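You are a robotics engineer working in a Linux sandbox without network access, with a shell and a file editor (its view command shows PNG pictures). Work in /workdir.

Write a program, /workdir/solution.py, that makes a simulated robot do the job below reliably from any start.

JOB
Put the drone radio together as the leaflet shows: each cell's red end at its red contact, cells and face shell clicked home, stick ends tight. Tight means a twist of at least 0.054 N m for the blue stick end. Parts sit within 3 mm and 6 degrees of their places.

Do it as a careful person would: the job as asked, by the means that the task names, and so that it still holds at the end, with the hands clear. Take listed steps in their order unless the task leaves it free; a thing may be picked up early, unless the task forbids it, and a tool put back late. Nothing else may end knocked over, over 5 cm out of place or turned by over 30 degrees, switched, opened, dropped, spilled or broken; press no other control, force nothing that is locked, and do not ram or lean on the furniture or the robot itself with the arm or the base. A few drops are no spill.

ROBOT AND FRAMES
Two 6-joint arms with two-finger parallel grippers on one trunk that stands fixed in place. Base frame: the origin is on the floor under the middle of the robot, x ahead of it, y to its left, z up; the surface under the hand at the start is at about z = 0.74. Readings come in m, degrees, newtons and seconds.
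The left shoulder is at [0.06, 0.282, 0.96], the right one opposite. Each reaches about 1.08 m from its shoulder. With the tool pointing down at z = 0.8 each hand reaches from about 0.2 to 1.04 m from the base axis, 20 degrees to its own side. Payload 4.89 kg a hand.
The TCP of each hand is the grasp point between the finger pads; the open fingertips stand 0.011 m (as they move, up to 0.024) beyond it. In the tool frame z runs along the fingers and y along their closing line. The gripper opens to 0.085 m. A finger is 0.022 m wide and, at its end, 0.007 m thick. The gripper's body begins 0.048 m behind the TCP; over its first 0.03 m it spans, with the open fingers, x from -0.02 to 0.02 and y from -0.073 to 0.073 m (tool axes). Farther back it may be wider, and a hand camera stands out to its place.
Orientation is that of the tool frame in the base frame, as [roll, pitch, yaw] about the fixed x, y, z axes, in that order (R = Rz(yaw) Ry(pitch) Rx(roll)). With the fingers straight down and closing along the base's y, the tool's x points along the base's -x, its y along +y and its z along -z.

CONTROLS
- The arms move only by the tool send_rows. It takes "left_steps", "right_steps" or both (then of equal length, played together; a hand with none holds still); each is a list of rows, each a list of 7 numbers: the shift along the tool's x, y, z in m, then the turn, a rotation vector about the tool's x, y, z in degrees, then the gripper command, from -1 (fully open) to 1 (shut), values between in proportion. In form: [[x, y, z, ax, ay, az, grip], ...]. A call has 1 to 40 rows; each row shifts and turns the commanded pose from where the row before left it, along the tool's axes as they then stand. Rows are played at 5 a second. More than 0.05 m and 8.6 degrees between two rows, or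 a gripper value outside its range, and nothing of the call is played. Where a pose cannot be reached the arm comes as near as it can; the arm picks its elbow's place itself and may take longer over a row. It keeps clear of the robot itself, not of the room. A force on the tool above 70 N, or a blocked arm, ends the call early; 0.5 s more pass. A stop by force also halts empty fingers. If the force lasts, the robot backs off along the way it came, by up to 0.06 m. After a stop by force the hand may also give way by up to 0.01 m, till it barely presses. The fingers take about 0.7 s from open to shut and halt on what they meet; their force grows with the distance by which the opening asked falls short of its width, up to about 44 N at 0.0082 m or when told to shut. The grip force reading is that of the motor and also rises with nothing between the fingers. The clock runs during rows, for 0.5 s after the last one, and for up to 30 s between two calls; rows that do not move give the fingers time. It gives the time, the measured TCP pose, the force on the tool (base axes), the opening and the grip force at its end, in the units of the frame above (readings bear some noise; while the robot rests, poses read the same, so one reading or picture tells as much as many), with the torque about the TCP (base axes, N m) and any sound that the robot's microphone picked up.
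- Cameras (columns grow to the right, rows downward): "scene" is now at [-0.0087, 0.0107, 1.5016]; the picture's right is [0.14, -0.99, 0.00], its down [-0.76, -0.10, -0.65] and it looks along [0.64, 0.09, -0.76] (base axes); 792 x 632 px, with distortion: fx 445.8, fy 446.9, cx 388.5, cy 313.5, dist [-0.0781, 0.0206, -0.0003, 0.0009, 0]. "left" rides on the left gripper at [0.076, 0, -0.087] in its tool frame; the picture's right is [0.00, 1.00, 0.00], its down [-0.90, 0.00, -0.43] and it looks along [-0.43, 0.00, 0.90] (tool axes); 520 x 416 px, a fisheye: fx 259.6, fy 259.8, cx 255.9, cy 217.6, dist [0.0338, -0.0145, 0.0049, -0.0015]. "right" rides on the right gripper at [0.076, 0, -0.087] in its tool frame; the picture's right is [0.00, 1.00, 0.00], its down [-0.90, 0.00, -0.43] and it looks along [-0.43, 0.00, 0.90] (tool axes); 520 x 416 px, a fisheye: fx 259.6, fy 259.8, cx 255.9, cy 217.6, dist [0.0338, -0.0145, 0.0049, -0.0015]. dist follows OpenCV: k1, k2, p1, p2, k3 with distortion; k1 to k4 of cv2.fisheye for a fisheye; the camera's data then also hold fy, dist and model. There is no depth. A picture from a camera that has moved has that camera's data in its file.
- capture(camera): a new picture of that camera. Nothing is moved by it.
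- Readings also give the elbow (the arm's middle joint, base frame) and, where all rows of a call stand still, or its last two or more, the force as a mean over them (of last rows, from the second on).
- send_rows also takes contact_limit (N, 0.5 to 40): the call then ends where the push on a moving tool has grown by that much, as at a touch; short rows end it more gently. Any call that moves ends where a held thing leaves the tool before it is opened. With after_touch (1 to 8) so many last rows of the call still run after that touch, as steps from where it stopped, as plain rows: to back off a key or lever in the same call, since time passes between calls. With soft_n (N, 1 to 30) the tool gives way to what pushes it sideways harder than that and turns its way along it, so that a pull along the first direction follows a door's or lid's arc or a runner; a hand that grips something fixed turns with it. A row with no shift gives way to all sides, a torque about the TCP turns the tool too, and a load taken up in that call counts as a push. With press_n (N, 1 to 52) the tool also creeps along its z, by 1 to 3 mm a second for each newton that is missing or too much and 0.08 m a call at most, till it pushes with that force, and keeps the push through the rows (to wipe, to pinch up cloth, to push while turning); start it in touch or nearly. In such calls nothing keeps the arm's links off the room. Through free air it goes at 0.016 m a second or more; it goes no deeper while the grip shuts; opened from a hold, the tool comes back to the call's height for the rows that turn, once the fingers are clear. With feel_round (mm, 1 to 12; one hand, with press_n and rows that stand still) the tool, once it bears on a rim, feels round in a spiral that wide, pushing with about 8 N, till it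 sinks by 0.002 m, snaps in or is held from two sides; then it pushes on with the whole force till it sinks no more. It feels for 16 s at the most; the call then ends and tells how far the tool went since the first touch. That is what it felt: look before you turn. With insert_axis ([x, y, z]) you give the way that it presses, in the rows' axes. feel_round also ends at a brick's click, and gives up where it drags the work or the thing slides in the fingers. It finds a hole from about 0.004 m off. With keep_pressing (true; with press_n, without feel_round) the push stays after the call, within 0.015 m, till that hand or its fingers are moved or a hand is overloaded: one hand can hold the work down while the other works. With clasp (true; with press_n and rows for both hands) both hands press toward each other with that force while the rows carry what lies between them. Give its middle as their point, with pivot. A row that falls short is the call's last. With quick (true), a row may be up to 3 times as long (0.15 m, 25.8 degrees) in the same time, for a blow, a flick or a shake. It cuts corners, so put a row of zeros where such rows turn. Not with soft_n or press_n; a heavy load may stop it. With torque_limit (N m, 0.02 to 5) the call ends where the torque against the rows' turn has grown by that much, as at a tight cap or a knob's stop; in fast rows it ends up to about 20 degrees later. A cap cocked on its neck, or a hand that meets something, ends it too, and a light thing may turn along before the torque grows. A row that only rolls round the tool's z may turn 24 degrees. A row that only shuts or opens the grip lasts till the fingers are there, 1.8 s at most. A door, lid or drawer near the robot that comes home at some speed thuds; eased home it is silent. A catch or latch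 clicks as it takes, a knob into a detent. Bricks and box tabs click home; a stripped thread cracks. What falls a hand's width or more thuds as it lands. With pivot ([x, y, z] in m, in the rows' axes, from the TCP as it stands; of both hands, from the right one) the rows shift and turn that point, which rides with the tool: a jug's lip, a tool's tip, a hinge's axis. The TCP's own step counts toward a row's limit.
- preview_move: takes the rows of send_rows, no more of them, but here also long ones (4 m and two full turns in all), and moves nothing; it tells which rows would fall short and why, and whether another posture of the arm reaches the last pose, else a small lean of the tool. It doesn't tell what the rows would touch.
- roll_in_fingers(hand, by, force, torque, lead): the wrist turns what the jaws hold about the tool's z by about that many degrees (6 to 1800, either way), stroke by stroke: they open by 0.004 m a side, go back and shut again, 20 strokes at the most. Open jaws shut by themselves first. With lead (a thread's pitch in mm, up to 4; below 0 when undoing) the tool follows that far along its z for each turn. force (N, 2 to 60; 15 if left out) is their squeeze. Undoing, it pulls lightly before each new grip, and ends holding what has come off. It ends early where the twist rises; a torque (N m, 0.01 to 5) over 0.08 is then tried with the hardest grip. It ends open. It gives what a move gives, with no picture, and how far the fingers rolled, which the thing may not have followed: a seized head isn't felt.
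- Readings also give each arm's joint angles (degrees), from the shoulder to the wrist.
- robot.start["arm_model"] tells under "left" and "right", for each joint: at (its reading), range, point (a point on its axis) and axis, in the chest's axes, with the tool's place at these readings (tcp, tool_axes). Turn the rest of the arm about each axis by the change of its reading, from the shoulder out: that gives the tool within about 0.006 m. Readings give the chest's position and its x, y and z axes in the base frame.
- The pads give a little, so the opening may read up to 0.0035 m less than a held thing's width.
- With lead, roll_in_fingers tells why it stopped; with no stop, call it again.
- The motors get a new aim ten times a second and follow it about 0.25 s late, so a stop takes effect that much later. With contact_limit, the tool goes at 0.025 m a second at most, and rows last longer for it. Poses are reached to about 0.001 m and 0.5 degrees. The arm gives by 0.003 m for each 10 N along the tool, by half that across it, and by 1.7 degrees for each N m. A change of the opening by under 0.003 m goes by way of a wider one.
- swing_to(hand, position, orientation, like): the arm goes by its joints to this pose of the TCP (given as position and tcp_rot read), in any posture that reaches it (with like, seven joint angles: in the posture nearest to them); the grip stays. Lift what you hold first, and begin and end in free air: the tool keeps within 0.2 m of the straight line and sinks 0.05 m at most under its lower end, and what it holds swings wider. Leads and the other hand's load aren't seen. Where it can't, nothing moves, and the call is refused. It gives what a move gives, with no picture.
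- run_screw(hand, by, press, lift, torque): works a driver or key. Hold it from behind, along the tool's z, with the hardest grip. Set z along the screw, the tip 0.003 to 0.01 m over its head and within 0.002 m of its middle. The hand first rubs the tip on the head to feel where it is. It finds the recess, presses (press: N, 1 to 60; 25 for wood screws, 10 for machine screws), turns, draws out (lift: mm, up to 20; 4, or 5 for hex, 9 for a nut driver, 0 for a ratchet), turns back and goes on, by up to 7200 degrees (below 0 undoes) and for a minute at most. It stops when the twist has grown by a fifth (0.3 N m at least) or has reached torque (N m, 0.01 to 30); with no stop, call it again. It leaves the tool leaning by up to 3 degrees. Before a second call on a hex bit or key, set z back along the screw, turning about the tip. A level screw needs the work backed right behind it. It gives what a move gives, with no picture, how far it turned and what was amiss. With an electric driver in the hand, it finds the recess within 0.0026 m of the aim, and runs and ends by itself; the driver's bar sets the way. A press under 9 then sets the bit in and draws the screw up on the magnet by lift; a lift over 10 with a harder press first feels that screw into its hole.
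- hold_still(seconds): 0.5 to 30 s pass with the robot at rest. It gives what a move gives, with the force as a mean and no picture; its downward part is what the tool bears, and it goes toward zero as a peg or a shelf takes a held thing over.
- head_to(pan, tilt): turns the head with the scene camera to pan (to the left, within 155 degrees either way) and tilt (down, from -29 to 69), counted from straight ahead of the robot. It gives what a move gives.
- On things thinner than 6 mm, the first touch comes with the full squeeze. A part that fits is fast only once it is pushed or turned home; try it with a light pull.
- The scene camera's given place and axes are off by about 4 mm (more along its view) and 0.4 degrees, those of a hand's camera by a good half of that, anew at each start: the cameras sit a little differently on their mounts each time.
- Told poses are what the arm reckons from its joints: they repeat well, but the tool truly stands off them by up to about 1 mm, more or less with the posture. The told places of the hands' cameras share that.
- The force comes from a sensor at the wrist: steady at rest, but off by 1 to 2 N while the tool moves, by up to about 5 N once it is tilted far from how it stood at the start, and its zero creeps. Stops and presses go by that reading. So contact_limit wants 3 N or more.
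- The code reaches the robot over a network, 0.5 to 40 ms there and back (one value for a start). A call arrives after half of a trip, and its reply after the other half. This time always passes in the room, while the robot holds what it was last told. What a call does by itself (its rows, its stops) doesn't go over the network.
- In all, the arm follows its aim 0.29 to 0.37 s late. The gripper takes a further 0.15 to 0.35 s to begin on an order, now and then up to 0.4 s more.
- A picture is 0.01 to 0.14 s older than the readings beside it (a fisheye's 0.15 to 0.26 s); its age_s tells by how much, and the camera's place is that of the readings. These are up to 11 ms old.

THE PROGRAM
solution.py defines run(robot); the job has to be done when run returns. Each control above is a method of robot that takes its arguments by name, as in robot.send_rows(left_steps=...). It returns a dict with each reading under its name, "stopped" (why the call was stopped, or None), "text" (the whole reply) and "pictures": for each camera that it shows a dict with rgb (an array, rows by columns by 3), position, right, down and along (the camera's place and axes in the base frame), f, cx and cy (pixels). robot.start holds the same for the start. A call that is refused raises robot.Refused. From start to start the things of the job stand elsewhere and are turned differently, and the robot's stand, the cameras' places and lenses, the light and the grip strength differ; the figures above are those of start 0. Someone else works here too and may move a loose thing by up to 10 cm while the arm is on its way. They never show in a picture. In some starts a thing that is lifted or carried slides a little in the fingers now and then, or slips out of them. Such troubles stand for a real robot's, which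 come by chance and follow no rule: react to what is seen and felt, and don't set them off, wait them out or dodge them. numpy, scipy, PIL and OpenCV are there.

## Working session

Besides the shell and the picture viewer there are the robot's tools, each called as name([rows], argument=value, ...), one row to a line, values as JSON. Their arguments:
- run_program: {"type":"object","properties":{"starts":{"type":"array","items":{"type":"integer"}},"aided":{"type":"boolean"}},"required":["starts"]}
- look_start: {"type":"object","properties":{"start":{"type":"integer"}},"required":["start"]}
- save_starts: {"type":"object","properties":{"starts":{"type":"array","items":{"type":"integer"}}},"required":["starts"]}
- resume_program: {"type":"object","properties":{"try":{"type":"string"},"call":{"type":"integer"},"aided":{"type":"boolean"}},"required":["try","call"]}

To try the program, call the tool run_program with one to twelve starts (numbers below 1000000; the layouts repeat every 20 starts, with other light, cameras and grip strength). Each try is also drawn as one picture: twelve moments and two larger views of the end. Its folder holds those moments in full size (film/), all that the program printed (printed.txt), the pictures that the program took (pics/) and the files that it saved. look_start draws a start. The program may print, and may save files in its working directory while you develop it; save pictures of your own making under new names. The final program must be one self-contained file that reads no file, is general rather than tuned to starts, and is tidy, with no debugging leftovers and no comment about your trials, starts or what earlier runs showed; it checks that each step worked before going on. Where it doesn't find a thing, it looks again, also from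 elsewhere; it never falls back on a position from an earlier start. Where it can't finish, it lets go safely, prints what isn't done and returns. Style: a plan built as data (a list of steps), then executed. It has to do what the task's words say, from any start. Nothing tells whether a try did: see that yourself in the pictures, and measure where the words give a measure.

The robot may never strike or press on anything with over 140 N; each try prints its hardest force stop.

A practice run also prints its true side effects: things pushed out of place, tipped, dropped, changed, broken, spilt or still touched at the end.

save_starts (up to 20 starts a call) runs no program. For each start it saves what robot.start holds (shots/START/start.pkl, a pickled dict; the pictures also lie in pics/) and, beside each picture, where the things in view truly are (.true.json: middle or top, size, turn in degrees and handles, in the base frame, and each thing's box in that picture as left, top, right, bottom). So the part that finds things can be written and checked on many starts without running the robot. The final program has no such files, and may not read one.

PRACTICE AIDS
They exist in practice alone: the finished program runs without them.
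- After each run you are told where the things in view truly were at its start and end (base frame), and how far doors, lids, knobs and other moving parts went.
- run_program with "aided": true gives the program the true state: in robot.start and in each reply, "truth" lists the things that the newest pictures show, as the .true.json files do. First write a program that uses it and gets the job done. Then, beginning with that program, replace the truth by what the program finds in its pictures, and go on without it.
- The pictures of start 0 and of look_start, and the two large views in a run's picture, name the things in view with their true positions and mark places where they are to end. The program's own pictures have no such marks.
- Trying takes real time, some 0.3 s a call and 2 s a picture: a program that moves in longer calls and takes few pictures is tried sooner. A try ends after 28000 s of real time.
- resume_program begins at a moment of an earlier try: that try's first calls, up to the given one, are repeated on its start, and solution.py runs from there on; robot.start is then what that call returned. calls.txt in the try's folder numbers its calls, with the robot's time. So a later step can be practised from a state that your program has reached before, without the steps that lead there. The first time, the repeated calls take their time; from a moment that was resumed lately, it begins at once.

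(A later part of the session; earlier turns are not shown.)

```bash
cd /workdir && cat src/g_job.py
```

```text
# ---------------------------------------------------------------------------------------------
# The job
# ---------------------------------------------------------------------------------------------

ATTEMPTS = 20
TOUCH = 4               # N
SNUG = 0.05             # N m
TIGHT = 0.066           # N m, with a margin over what the task asks for
THREAD_PITCH = 0.7      # mm
THREAD_LENGTH = 2.5 * MM
ROLLING_GAP = 26 * MM

Grasp = namedtuple('Grasp', 'tool width opening slack')


def fingertips(grasp):
    tip = fingertip_depth(grasp.opening)
    return apply(grasp.tool, [[0, side * grasp.opening / 2, tip] for side in (1, -1)])


def sweep(grasp):
    """Points that the fingertips pass as they come down and close."""
    across = np.linspace(grasp.width / 2 + 2 * MM, grasp.opening / 2 + 7 * MM, 5)
    along, tip = np.linspace(-11, 11, 5) * MM, fingertip_depth(grasp.opening)
    return apply(grasp.tool, list(itertools.product(along, [*across, *-across], [tip])))


class Job(Bench):
    """Carries out the steps of the plan."""

    def __init__(self, robot):
        super().__init__(robot)
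        self.refused = robot.Refused
        self.blocked = []   # pairs of places at which the fingertips have failed to take a part
        self.wariness = 0   # the price of reaching for where something unknown shows

    def carry_out(self, step):
        """Attempts a step until it has worked. Tells whether it has."""
        for attempt in range(ATTEMPTS):
            self.wariness = 20 * min(attempt, 3)
            try:
                self.free_hands()
                step.action(self, step, attempt > 0)
                return True
            except (Setback, self.refused) as setback:
                print(f'{title(step)}: {setback}')
        return False

    def free_hands(self):
        """Leaves both hands empty, open and above the work."""
        for hand in self.hands:
            if hand.held:
                self.set_down(hand)
            if hand.lost:
                self.note(*hand.lost)
                hand.lost = None
            if hand.grip > -1:
                self.let_go(hand)

    def let_go(self, hand):
        """Opens the fingers a little, draws them back and opens them fully."""
        if hand.pinching:
            hand.open(hand.gap + 8 * MM)
        clear = hand.aim @ frame(-UP * 0.03)
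        hand.move(clear, at_height(clear, max(clear[2, 3], LOOK_HEIGHT)))
        hand.open(OPEN)

    def release(self, hand):
        """Lets go of the held part, which counts as loose until it is seen in its seat."""
        self.note(hand.held.kind, hand.pose @ hand.held.pose)
        self.let_go(hand)

    # Taking a part

    def choose_grasp(self, hand, part, seat):
        """The best way to take a part, given the room around it and the way it is to be mounted."""
        kind, pose = part
        others = [body for body in self.bodies(besides=part) if apart(body.pose, pose) < 0.3]
        far_back = ramp(pose[0, 3] - self.radio[0, 3], -0.1, 0.05)
        lowest, best = np.inf, None
        for price, tool in sorted(pinches(part), key=lambda pair: pair[0]):
            price += far_back * max(0, -tool[0, 2]) * 20 + (0.2 + far_back) * (heading_of(tool) / 90) ** 2
            if price > lowest or not (hand.reaches(tool) and hand.reaches(shifted(tool, UP * 0.08))):
                continue
            held = Part(kind, inverse(tool) @ pose)
            price += (heading_of(setting(held, seat)) / 90) ** 2 if self.suits(hand, held, seat) else 5
            width = width_of(held)
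            over_table = max(0, TABLE + 1.5 * MM - apply(tool, gripper_points(width))[:, 2].min())
            slack = max(0, kind.slack - over_table)
            for rise, play in itertools.product((0, 0.5, 1), (kind.play, 5 * MM)):
                total = price + 4 * rise + 2 * (play < kind.play)
                if total < lowest:
                    raised = shifted(tool, UP * over_table) @ frame(-UP * rise * slack)
                    grasp = Grasp(raised, width, width + play, (1 - rise) * slack)
                    total += self.crowding(grasp, others)
                    if total < lowest:
                        lowest, best = total, grasp
        if best is None:
            raise Setback(f'the {kind.name} cannot be taken as it lies')
        dbg('grasp', round(lowest, 1), _ps(best.tool), 'h%.0f' % heading_of(best.tool), np.round(np.array(best[1:]) / MM, 1))
        return best

    def crowding(self, grasp, others):
        """The price of a grasp's coming near to other things, or to one that has failed."""
        points = apply(grasp.tool, gripper_points(grasp.opening))
        room = clearance(others, points[points[:, 2] < CARRY_HEIGHT]).min()
        gaps = [min(np.linalg.norm(fingertips(grasp) - pair, axis=1).max() for pair in (tips, tips[::-1]))
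                for tips in self.blocked]
        return (30 * ramp(room, 2 * MM, -2 * MM) + 15 * ramp(np.array(gaps), 12 * MM, 2 * MM).sum()
                + self.wariness * np.sqrt(self.obstructed(sweep(grasp)).mean()))

    def suits(self, hand, held, seat):
        """Whether a part can be mounted as it is held."""
        tool = setting(held, seat)
        fingers = apply(tool, gripper_points(width_of(held) + 6 * MM))
        return (hand.reaches(tool) and np.linalg.norm(lean_of(tool)) < 15
                and clearance(self.radio_bodies(), fingers[fingers[:, 2] < CARRY_HEIGHT]).min() > 0)

    def pick(self, hand, part, seat):
        kind, grasp = part.kind, self.choose_grasp(hand, part, seat)
        view = self.look_from(hand, grasp.tool @ frame(-UP * 0.065))
        others = self.bodies(besides=part)
        rating, pose = rate(kind, part.pose, [view], others, (2, 2, 0.1, 0.1, 0.1, 2))
        if rating < 0.6 * kind.rating:
            pose = part.pose
            if overlap(kind, pose, [view], others) < 0.35:
                raise Setback(f'the {kind.name} has been moved')
        tool = pose @ inverse(part.pose) @ grasp.tool
        hand.open(grasp.opening)
        hand.move(tool @ frame(-UP * 0.05))
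        if not hand.feel(tool, TOUCH, step=5 * MM):
            if np.linalg.norm((tool - hand.pose)[:3, 3]) > grasp.slack + MM:
                self.blocked.append(fingertips(grasp))
                raise Setback('the fingers met something')
            hand.move(hand.aim @ frame(-UP * 1.5 * MM))
        hand.shut()
        if not -4 * MM < hand.gap - grasp.width < 2 * MM:
            self.blocked.append(fingertips(grasp))
            raise Setback(f'the fingers missed the {kind.name}')
        in_tool = inverse(hand.pose) @ pose
        hand.held = Part(kind, shifted(in_tool, [0, -apply(in_tool, UP * kind.pinch)[1], 0]))
        self.forget(part)

    def weigh_up(self, hand, view):
        """Measures how the held part sits in the fingers, where it may have slid."""
        kind, in_tool = hand.held
        pinch = frame(apply(in_tool, UP * kind.pinch))
        best = (0, None)
        for down, across, tilt in itertools.product((0, 4, 8), (0, 5, -5), (0, 10, -10)):
            slide = pinch @ frame(np.array([across, 0, down]) * MM, turn('y', tilt)) @ inverse(pinch)
            best = max(best, rate(kind, hand.pose @ slide @ in_tool, [view], self.bodies(),
                                  (2, 0.5, 2, 0.5, 4, 0.5), hand.pose[:3, :3]), key=lambda pair: pair[0])
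            if best[0] > 1.2 * kind.rating:
                break
        dbg('held', round(best[0], 2), _ps(inverse(hand.pose) @ best[1] @ inverse(in_tool)) if best[0] else '')
        if best[0] < 0.7 * kind.rating:
            raise Setback(f'the {kind.name} has slid out of true')
        hand.held = Part(kind, inverse(hand.pose) @ best[1])
        return Body(kind.model, best[1])

    # Setting a part down

    def set_down(self, hand):
        """Puts the held part on bare table, the right way up as far as the hand can lean."""
        for tool in self.landings(hand):
            self.go(hand, shifted(tool, UP * 0.025))
            hand.feel(shifted(tool, -UP * 8 * MM), TOUCH)
            dbg('landing', _ps(tool), np.round((hand.pose - tool)[:3, 3] / MM, 1), righting(hand.held))
            if hand.pose[2, 3] < tool[2, 3] + 8 * MM:
                break
        self.release(hand)

    def landings(self, hand):
        """Poses of the tool at which the held part can be set down, best first."""
        kind, in_tool = hand.held
        lean = righting(hand.held)[0]
        points = np.r_[apply(in_tool, kind.model.lattice()), gripper_points(hand.gap + kind.play)]
        places = MAP[::3, ::3].reshape(-1, 3)
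        places = places[places[:, 0] < self.radio[0, 3] + 0.02]
        room = self.free_room()
        rated = []
        for heading in (-120, -90, -60, 60, 90) if abs(lean) > 20 else (-90, -45, 0, 45, 90):
            rotation = tool_rotation(heading) @ turn('y', lean)
            offsets = points @ rotation.T
            rise = -offsets[:, 2].min()
            low = np.unique(np.round(offsets[offsets[:, 2] + rise < 0.045, :2] / MAP_STEP), axis=0) * MAP_STEP
            merit = np.minimum(room(places[:, None, :2] + low).min(1), 0.03)
            merit += np.minimum(room(places[:, :2]), 0.06) / 2
            merit -= 0.03 * np.linalg.norm(places - hand.aim[:3, 3], axis=1)
            rated += [(merit[i], frame(places[i] + UP * rise, rotation)) for i in np.argsort(-merit)[:300]]
        tools = []
        for _, tool in sorted(rated, key=lambda pair: -pair[0]):
            handy = hand.reaches(tool) and 0.3 < hand.posture(tool_at(tool[:3, 3], LOOK_HEIGHT)).stretch < 0.68
            if handy and len(tools) < 3 and all(apart(tool, other) > 0.06 for other in tools):
                tools.append(tool)
        return tools

    # The steps

    def mount(self, step, again):
        """Takes a part and puts it in its place."""
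        if again and self.radio is not None and self.is_seated(step, self.hand_for(self.radio)):
            return
        if not any(part.kind is step.kind for part in self.loose):
            self.survey()
        parts = [part for part in self.loose if part.kind is step.kind]
        if not parts:
            raise Setback(f'no loose {step.kind.name} is in sight')
        part = min(parts, key=lambda part: apart(part.pose, self.radio @ step.seat))
        hand = self.hand_for(part.pose)
        self.calibrate(hand)
        self.pick(hand, self.sight(hand, part), self.radio @ step.seat)
        self.bring(hand, step)
        self.insert(hand, step)
        if not self.is_seated(step, hand):
            raise Setback('it is not home')

    def bring(self, hand, step):
        """Carries the held part to just above its seat, measuring both on the way down."""
        tool, radio = self.setting_for(hand, step), self.radio
        hides_radio = step.kind is FACE
        if hides_radio:
            tool = shifted(tool, -np.copysign(0.14, tool[0, 1]) * tool[:3, 1])
        self.take_stock(hand, at_height(tool, self.way_height(hand, tool)), True)
        if hides_radio and apart(radio, self.radio) < 2 * MM:
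            self.radio = radio
        self.take_stock(hand, shifted(self.setting_for(hand, step), UP * step.lead_in), not hides_radio)
        hand.move(shifted(self.setting_for(hand, step), UP * (step.lead_in - 2 * MM)))

    def setting_for(self, hand, step):
        if not self.suits(hand, hand.held, self.radio @ step.seat):
            raise Setback(f'the {step.kind.name} has to be taken afresh')
        return setting(hand.held, self.radio @ step.seat)

    def take_stock(self, hand, tool, radio_shows):
        view = self.look_from(hand, tool)
        held = self.weigh_up(hand, view)
        if radio_shows and not self.measure_radio([view], self.mounted, [held]):
            raise Setback('the radio has been moved')

    def insert(self, hand, step):
        """Pushes the held part home, feeling for the way in if it bears on a rim."""
        tool = setting(hand.held, self.radio @ step.seat)
        hand.sounds = ''
        hand.feel(shifted(tool, -UP * 8 * MM), step.push)
        if hand.pose[2, 3] - tool[2, 3] > 2.5 * MM and 'snap' not in hand.sounds:
            hand.send([STILL] * 3, press_n=max(step.push, 8), feel_round=3)
        if step.clicks and 'snap' not in hand.sounds:
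            hand.feel(shifted(hand.aim, -UP * 12 * MM), 1.6 * step.push)
        self.release(hand)

    def is_seated(self, step, hand):
        """Looks at the radio and tells whether the part of a step is in its place."""
        kind = step.kind
        before = {name: part for name, part in self.mounted.items() if name != step.name}
        after = {**before, step.name: (kind.model, step.seat)}
        views = self.find_radio(hand, [after, before])
        self.mounted = before
        if not views:
            return False
        seat = self.radio @ step.seat
        rating, pose = rate(kind, seat, views, self.radio_bodies(), (3, 3, 5, 4, 4, 4))
        dbg('>>>', step.name, round(rating, 2), np.round(self.radio[:3,:3].T@(pose-seat)[:3, 3] / MM, 1), round(angle_between(pose[:3, 2], seat[:3, 2]),1))
        if rating < kind.rating:
            return False
        part = self.note(kind, pose)
        if (apart(pose, seat) < 2 * MM and abs(pose[2, 3] - seat[2, 3]) < step.leeway
                and angle_between(pose[:3, 2], seat[:3, 2]) < 4):
            self.forget(part)
            self.mounted = after
        return self.mounted is after

    def tighten(self, step, again):
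        """Screws a stick end down and proves the twist that it bears."""
        if again:
            self.mount(step, again)
        kind, seat = step.kind, self.radio @ step.seat
        home = step._replace(seat=shifted(step.seat, -UP * THREAD_LENGTH), leeway=1.8 * MM)
        grip = apply(seat, UP * (kind.pinch - kind.depth + fingertip_depth(0) - THREAD_LENGTH))
        hand, tool = self.hand_for(seat), tool_at(grip, grip[2])
        self.go(hand, shifted(tool, UP * 0.03))
        hand.open(ROLLING_GAP)
        for _ in range(6):
            if not hand.feel(tool, TOUCH, step=5 * MM):
                raise Setback('the fingers met something')
            reply = hand.call('roll_in_fingers', resync=True, hand=hand.side, by=720,
                              lead=THREAD_PITCH, force=15, torque=SNUG)
            hand.open(ROLLING_GAP)
            hand.move(shifted(tool, UP * 2 * MM))
            if 'twist' in reply['text'] and self.bears_twist(hand, tool):
                self.let_go(hand)
                if not self.is_seated(home, hand):
                    raise Setback('it is stiff but not down')
                return
        raise Setback('it does not come tight')

    def bears_twist(self, hand, tool):
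        """Turns a stick end on in small steps until the torque stays above what is asked for.

        The hand bears down meanwhile, so that the radio does not turn along.
        """
        hand.move(shifted(tool, UP * MM))
        hand.shut()
        hand.feel(shifted(tool, -UP * 2 * MM), TOUCH)
        zero, twists = hand.mean_torque(), [0]
        while len(twists) < 12 and min(twists[-2:]) < TIGHT:
            hand.send(hand.rows_to(hand.aim @ frame(rotation=turn('z', 2.5)), MM))
            twists.append(hand.mean_torque() - zero)
        dbg('twists', np.round(twists, 3), hand.sounds)
        hand.open(ROLLING_GAP)
        return min(twists[-2:]) >= TIGHT


Step = namedtuple('Step', 'action name kind seat leeway lead_in push clicks')


def seat(x, y, z, rotation=np.eye(3)):
    """A part's place in the back shell, in millimetres."""
    return frame(np.array([x, y, z]) * MM, rotation)


PLAN = [
    Step(Job.mount, 'first cell', CELLS, seat(40, -31, 17, turn('y', 90)), 2 * MM, 18 * MM, 12, True),
    Step(Job.mount, 'second cell', CELLS, seat(-40, -31, 17, turn('y', 90)), 2 * MM, 18 * MM, 12, True),
    Step(Job.mount, 'first gimbal', GIMBALS, seat(48, 22, 4.5), 2 * MM, 14 * MM, 8, False),
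    Step(Job.mount, 'second gimbal', GIMBALS, seat(-48, 22, 4.5), 2 * MM, 14 * MM, 8, False),
    Step(Job.mount, 'face shell', FACE, seat(0, 0, 14.2), 1.5 * MM, 24 * MM, 12, True),
    Step(Job.mount, 'first stick end', ENDS, seat(48, 22, 43.5), 3.5 * MM, 11 * MM, 5, False),
    Step(Job.tighten, 'first stick end', ENDS, seat(48, 22, 43.5), 3.5 * MM, 11 * MM, 5, False),
    Step(Job.mount, 'second stick end', ENDS, seat(-48, 22, 43.5), 3.5 * MM, 11 * MM, 5, False),
    Step(Job.tighten, 'second stick end', ENDS, seat(-48, 22, 43.5), 3.5 * MM, 11 * MM, 5, False),
]


def title(step):
    return f'{step.action.__name__} the {step.name}'


def run(robot):
    job = Job(robot)
    undone = list(PLAN)
    while undone and job.carry_out(undone[0]):
        undone.pop(0)
    try:
        job.free_hands()
        for hand in job.hands:
            job.park(hand)
    except (Setback, robot.Refused) as setback:
        print(f'The hands could not be drawn clear: {setback}')
    print('Not done: ' + ', '.join(map(title, undone)) if undone else 'The radio is together.')
```

```bash
cd /workdir && cat src/a_geom.py src/b_models.py
```

```text
"""Puts the drone radio together: cells, gimbals, face shell and stick ends.

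The parts are found by matching solid models of them to the cameras' pictures. Poses are
4 x 4 matrices in the base frame, lengths are metres and angles degrees unless noted.
"""
import functools
import itertools
from collections import namedtuple
from dataclasses import dataclass, field

import cv2
import numpy as np
from scipy.spatial.transform import Rotation

MM = 0.001
TABLE = 0.740
UP = np.array([0.0, 0.0, 1.0])


# ---------------------------------------------------------------------------------------------
# Frames
# ---------------------------------------------------------------------------------------------

def turn(axes, degrees):
    return Rotation.from_euler(axes, degrees, degrees=True).as_matrix()


def frame(origin=(0.0, 0.0, 0.0), rotation=np.eye(3)):
    pose = np.eye(4)
    pose[:3, :3], pose[:3, 3] = rotation, origin
    return pose


def inverse(pose):
    return frame(-pose[:3, :3].T @ pose[:3, 3], pose[:3, :3].T)


def apply(pose, points):
    return np.asarray(points) @ pose[:3, :3].T + pose[:3, 3]


def shifted(pose, shift):
    return frame(pose[:3, 3] + shift, pose[:3, :3])


def at_height(pose, z):
    return shifted(pose, UP * (z - pose[2, 3]))


def nudged(pose, twist, axes=np.eye(3)):
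    """The pose shifted by twist[:3] and turned about its origin by twist[3:] (radians)."""
    spin = Rotation.from_rotvec(axes @ twist[3:]).as_matrix()
    return frame(pose[:3, 3] + axes @ twist[:3], spin @ pose[:3, :3])


def unit(vectors):
    return vectors / np.maximum(np.linalg.norm(vectors, axis=-1, keepdims=True), 1e-12)


def angle_between(a, b):
    return np.degrees(np.arccos(np.clip(unit(a) @ unit(b), -1, 1)))


def bearing(vector):
    return np.degrees(np.arctan2(vector[1], vector[0]))


def wrap(degrees):
    return (degrees + 180) % 360 - 180


def apart(a, b):
    """Horizontal distance between the origins of two poses."""
    return np.linalg.norm(a[:2, 3] - b[:2, 3])


def ramp(values, zero, one):
    return np.clip((values - zero) / (one - zero), 0, 1)


# ---------------------------------------------------------------------------------------------
# Solid models
# ---------------------------------------------------------------------------------------------

# Where two finishes meet, the one listed first tells how the edge looks: its side is the higher
# one in the given mix of red, green and blue. Polished steel mirrors its surroundings.
FINISHES = ('red', 'green', 'blue', 'ring', 'steel', 'black', 'white', 'none')
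RED, GREEN, BLUE, RING, STEEL, BLACK, WHITE, NONE = range(len(FINISHES))
EDGE_MIX = np.array([[1, -1, 0], [-1, 1, 0], [-1, 0, 1], [0, 0, 1], [0, 0, 0], [-1, 0, 0],
                     [0, 0, 1], [0, 0, 0]], np.float32)
SHADES = (RED, GREEN, BLUE, BLACK, WHITE)
SHADE_OF = np.array([RED, GREEN, BLUE, WHITE, STEEL, BLACK, WHITE, NONE])

# A gimbal's polished ring shows white where it faces up.
ON_ITS_SIDE = np.array([RED, GREEN, BLUE, STEEL, RING, BLACK, WHITE, NONE])

SKIN = 0.5 * MM  # by how much the parts are bigger than they look

Solid = namedtuple('Solid', 'finish round centre half traced')


def box(finish, x, y, half_x, half_y, bottom, top, traced=True):
    """A box, in millimetres. The outline of a traced solid is used to measure poses."""
    return Solid(finish, False, np.array([x, y, (bottom + top) / 2]) * MM,
                 np.array([half_x, half_y, (top - bottom) / 2]) * MM, traced)


def rod(finish, x, y, radius, bottom, top, traced=True):
    """An upright cylinder, in millimetres."""
    return box(finish, x, y, radius, radius, bottom, top, traced)._replace(round=True)


class Model:
    """A union of boxes and cylinders."""

    def __init__(self, solids, spacing=1.5 * MM):
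        self.solids, self.spacing = solids, spacing
        self.finish = np.array([s.finish for s in solids])
        self.round = np.array([s.round for s in solids])
        self.centres = np.array([s.centre for s in solids])
        self.halves = np.array([s.half for s in solids])
        low, high = (self.centres - self.halves).min(0), (self.centres + self.halves).max(0)
        self.middle, self.half = (low + high) / 2, (high - low) / 2
        self.radius = np.linalg.norm(self.half)
        self.creases = [line for s in solids if s.traced for line in self._creases(s)]

    def _line(self, middle, direction, half):
        steps = np.linspace(-half, half, max(1, int(2 * half / self.spacing)) + 2)[1:-1]
        return middle + steps[:, None] * direction, np.tile(direction, (len(steps), 1))

    def _creases(self, solid):
        axes = np.eye(3)
        if solid.round:
            count = max(12, int(2 * np.pi * solid.half[0] / self.spacing))
            angles = np.linspace(0, 2 * np.pi, count, endpoint=False)
            out = np.column_stack([np.cos(angles), np.sin(angles), 0 * angles])
            for side in (1, -1) if solid.half[2] > 0.3 * MM else (1,):
                yield solid.centre + solid.half * (out + side * UP), np.cross(UP, out)
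            return
        for along in np.flatnonzero(solid.half > 0.9 * self.spacing):
            first, second = np.delete(axes, along, axis=0)
            for one, other in itertools.product((1, -1), (1, -1) if solid.half[2] > 0.3 * MM else (1,)):
                middle = solid.centre + solid.half * (one * first + other * second)
                yield self._line(middle, axes[along], 0.92 * solid.half[along])

    def outline(self, eye):
        """Points and tangents of all edges that may show from a point of the model's frame."""
        lines = list(self.creases)
        for solid in self.solids:
            offset = (eye - solid.centre)[:2]
            distance = np.linalg.norm(offset)
            if solid.round and solid.traced and solid.half[2] > 2 * MM and distance > solid.half[0]:
                for side in (1, -1):
                    angle = np.arctan2(offset[1], offset[0])
                    angle += side * np.arccos(solid.half[0] / distance)
                    middle = solid.centre + solid.half * [np.cos(angle), np.sin(angle), 0]
                    lines.append(self._line(middle, UP, solid.half[2]))
        return [np.concatenate(column) for column in zip(*lines)]

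    def cast(self, eye, rays):
        """Distance and finish that each unit ray from the eye meets first."""
        depth, finish = np.full(len(rays), np.inf), np.full(len(rays), NONE)
        ahead = rays @ (self.middle - eye)
        close = np.flatnonzero(np.sum((self.middle - eye) ** 2) - ahead ** 2 < self.radius ** 2)
        rays = np.where(np.abs(rays[close]) < 1e-9, 1e-9, rays[close])
        offset = eye - self.centres
        enter, leave = np.zeros((len(rays), len(offset))), np.inf
        for axis in range(3):
            middle = np.outer(1 / rays[:, axis], -offset[:, axis])
            spread = np.outer(1 / np.abs(rays[:, axis]), self.halves[:, axis])
            enter, leave = np.maximum(enter, middle - spread), np.minimum(leave, middle + spread)
        if self.round.any():
            flat = offset[self.round, :2]
            a, b = np.sum(rays[:, :2] ** 2, 1)[:, None], rays[:, :2] @ flat.T
            c = np.sum(flat ** 2, 1) - self.halves[self.round, 0] ** 2
            root = np.sqrt(np.maximum(b * b - a * c, 0))
            enter[:, self.round] = np.maximum(enter[:, self.round], (-b - root) / a)
            leave[:, self.round] = np.minimum(leave[:, self.round], (-b + root) / a)
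        enter[enter >= leave] = np.inf
        depth[close] = enter.min(1)
        finish[close] = np.where(np.isfinite(depth[close]), self.finish[enter.argmin(1)], NONE)
        return depth, finish

    def lowest(self, rotation):
        """The height of the lowest point over the origin when the model is so turned."""
        halves = np.abs(rotation[2]) * self.halves
        reach = np.where(self.round, np.hypot(halves[:, 0], halves[:, 1]) + halves[:, 2], halves.sum(1))
        return np.min(self.centres @ rotation[2] - reach) - SKIN

    def lattice(self, count=5):
        """Points that fill the bounds of the solids, so many along each edge."""
        steps = np.array(list(itertools.product(np.linspace(-1, 1, count), repeat=3)))
        return (self.centres[:, None] + self.halves[:, None] * steps).reshape(-1, 3)

    def distance(self, points):
        """Distance of each point from the model; negative inside."""
        offset = np.abs(points[:, None] - self.centres)
        excess = offset - self.halves
        radial = np.hypot(offset[..., 0], offset[..., 1]) - self.halves[:, 0]
        excess[:, self.round, 0], excess[:, self.round, 1] = radial[:, self.round], -1
        outside = np.linalg.norm(np.maximum(excess, 0), axis=-1)
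        return (outside + np.minimum(excess.max(-1), 0)).min(1)


Body = namedtuple('Body', 'model pose')


def cast(bodies, eye, rays):
    """Distance, finish and index of the body that each ray meets first."""
    depth, finish = np.full(len(rays), np.inf), np.full(len(rays), NONE)
    owner = np.full(len(rays), -1)
    for index, (model, pose) in enumerate(bodies):
        hit, hit_finish = model.cast(apply(inverse(pose), eye), rays @ pose[:3, :3])
        if model is GIMBAL and pose[2, 2] < 0.7:
            hit_finish = ON_ITS_SIDE[hit_finish]
        first = hit < depth
        depth[first], finish[first], owner[first] = hit[first], hit_finish[first], index
    return depth, finish, owner


def clearance(bodies, points):
    """Distance of each point from the nearest of the bodies."""
    gaps = [model.distance(apply(inverse(pose), points)) for model, pose in bodies]
    return np.min(gaps, axis=0) if gaps else np.full(len(points), np.inf)


def back_shell_model():
    """x runs along the shell towards the cells' red contacts, y towards the antenna."""
    solids = [box(BLACK, 0, 0, 84.6, 58.6, 0, 3.7, False), box(GREEN, 0, 21, 19.9, 28.9, 3.7, 5.4),
              box(BLACK, 0, 65, 4, 6, 3, 11, False), box(BLACK, 0, 75.5, 20, 4.5, 2, 12, False)]
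    solids += [box(BLACK, x, y, half, half, 5.4, 6.2) for x, y, half in
               ((0, 20, 6), (-10, 40, 3), (9, 39, 2.5), (-8, 2, 2), (10, 2, 2))]
    for side in (1, -1):
        bay, pocket = 40 * side, 48 * side
        solids += [box(BLACK, 83.5 * side, 0, 1.5, 54, 3.7, 13),
                   box(BLACK, 0, 57.5 * side, 80, 1.5, 3.7, 13),
                   box(RED, bay + 10, -31, 5.2, 1.7, 3.7, 3.9),
                   box(RED, bay + 10, -31, 1.7, 5.2, 3.7, 3.9),
                   box(RED, bay + 34.6, -31, 1.6, 6.1, 3.7, 21.7),
                   box(STEEL, bay - 34.5, -31, 1.5, 6, 3.7, 22, False)]
        for end in (1, -1):
            solids += [rod(BLACK, 80 * side, 54 * end, 5, 3.7, 13, False),
                       box(BLACK, pocket + 22 * end, 22, 1.7, 23.3, 3.7, 10.85, end != side),
                       box(BLACK, pocket, 22 + 21.8 * end, 23.3, 1.5, 3.7, 11, False),
                       box(BLACK, bay + 22 * end, -31, 2.5, 12, 3.7, 8, False),
                       box(BLACK, bay + 22 * end, -41.5, 2.5, 1.5, 3.7, 20, False),
                       box(BLACK, bay + 22 * end, -20.5, 2.5, 1.5, 3.7, 20, False)]
    return Model(solids, 2 * MM)


def face_shell_model():
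    """The axes are those of the back shell; the lug in the middle is its handle."""
    solids = [box(WHITE, 0, 0, 85, 54, 0.5, 20), box(WHITE, 0, 0, 80, 59, 0.5, 20),
              box(STEEL, 0, 0, 6, 11, 20, 34, False),
              box(BLACK, 0, -36, 26.8, 13.8, 20, 20.1),
              box(STEEL, 0, -36, 23.5, 10.7, 20, 20.2, False)]
    for side in (1, -1):
        solids.append(rod(BLACK, 48 * side, 22, 18.3, 20, 20.05, False))
        solids += [rod(WHITE, 80 * side, y, 5, 0.5, 20, False) for y in (54, -54)]
        solids += [rod(BLACK, x * side, y, 3.9, 20, 21.4) for x, y in ((42, -28), (42, -43), (58, -35))]
    return Model(solids, 2 * MM)


BACK_SHELL = back_shell_model()
FACE_SHELL = face_shell_model()
CELL = Model([rod(GREEN, 0, 0, 8.7, -32.3, 19.5), rod(RED, 0, 0, 8.7, 19.5, 32.2),
              rod(STEEL, 0, 0, 7, -32.4, -32, False), rod(STEEL, 0, 0, 3.5, 32, 33, False)])
GIMBAL = Model([box(BLACK, 0, 0, 19.9, 19.9, 0.6, 21.1), rod(STEEL, 0, 0, 18, 21.1, 29.7, False),
                rod(STEEL, 0, 0, 18.05, 21.1, 21.2), rod(RING, 0, 0, 18.1, 29.7, 29.9),
                rod(BLACK, 0, 0, 14.35, 29.9, 30.15), rod(STEEL, 0, 0, 2.2, 30, 45, False)])
STICK_END = Model([rod(BLUE, 0, 0, 6.05, 0.7, 13), rod(BLUE, 0, 0, 6.4, 13, 15.6, False),
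                   rod(BLUE, 0, 0, 6.85, 15.6, 17.6)], 1 * MM)


def fingertip_depth(gap):
    """How far the fingertips stand beyond the TCP at an opening."""
    return np.interp(gap / MM, (0, 21, 32, 42, 64, 85), (24, 24.2, 23.2, 22, 17.7, 10.7)) * MM


def gripper_model(gap):
    """Fingers, their links and the palm, in the tool frame."""
    inner, tip = gap / 2 / MM, fingertip_depth(gap) / MM
    solids = [box(NONE, 0, 0, 38, 40, -110, -62, False)]
    for side in (1, -1):
        solids += [box(NONE, 0, side * (inner + 3.8), 11.3, 4, tip - 40, tip, False),
                   box(NONE, 0, side * (inner + 11), 7, 4, tip - 40, tip - 11, False),
                   box(NONE, 0, side * (inner + 11), 14, 9, tip - 60, tip - 36, False),
                   box(NONE, 0, side * (inner + 28), 14, 10, tip - 70, tip - 42, False),
                   box(NONE, 0, side * (inner / 4 + 40), 20, 24, -85, tip - 60, False)]
    return Model(solids)


@functools.lru_cache(maxsize=None)
def gripper_points(gap):
    """Points on the gripper, its camera and the wrist, in the tool frame."""
    behind = Model([box(NONE, 68, 0, 28, 22, -112, -76), box(NONE, 0, 0, 42, 42, -260, -110)])
    return np.r_[gripper_model(gap).lattice(), behind.lattice()]
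```

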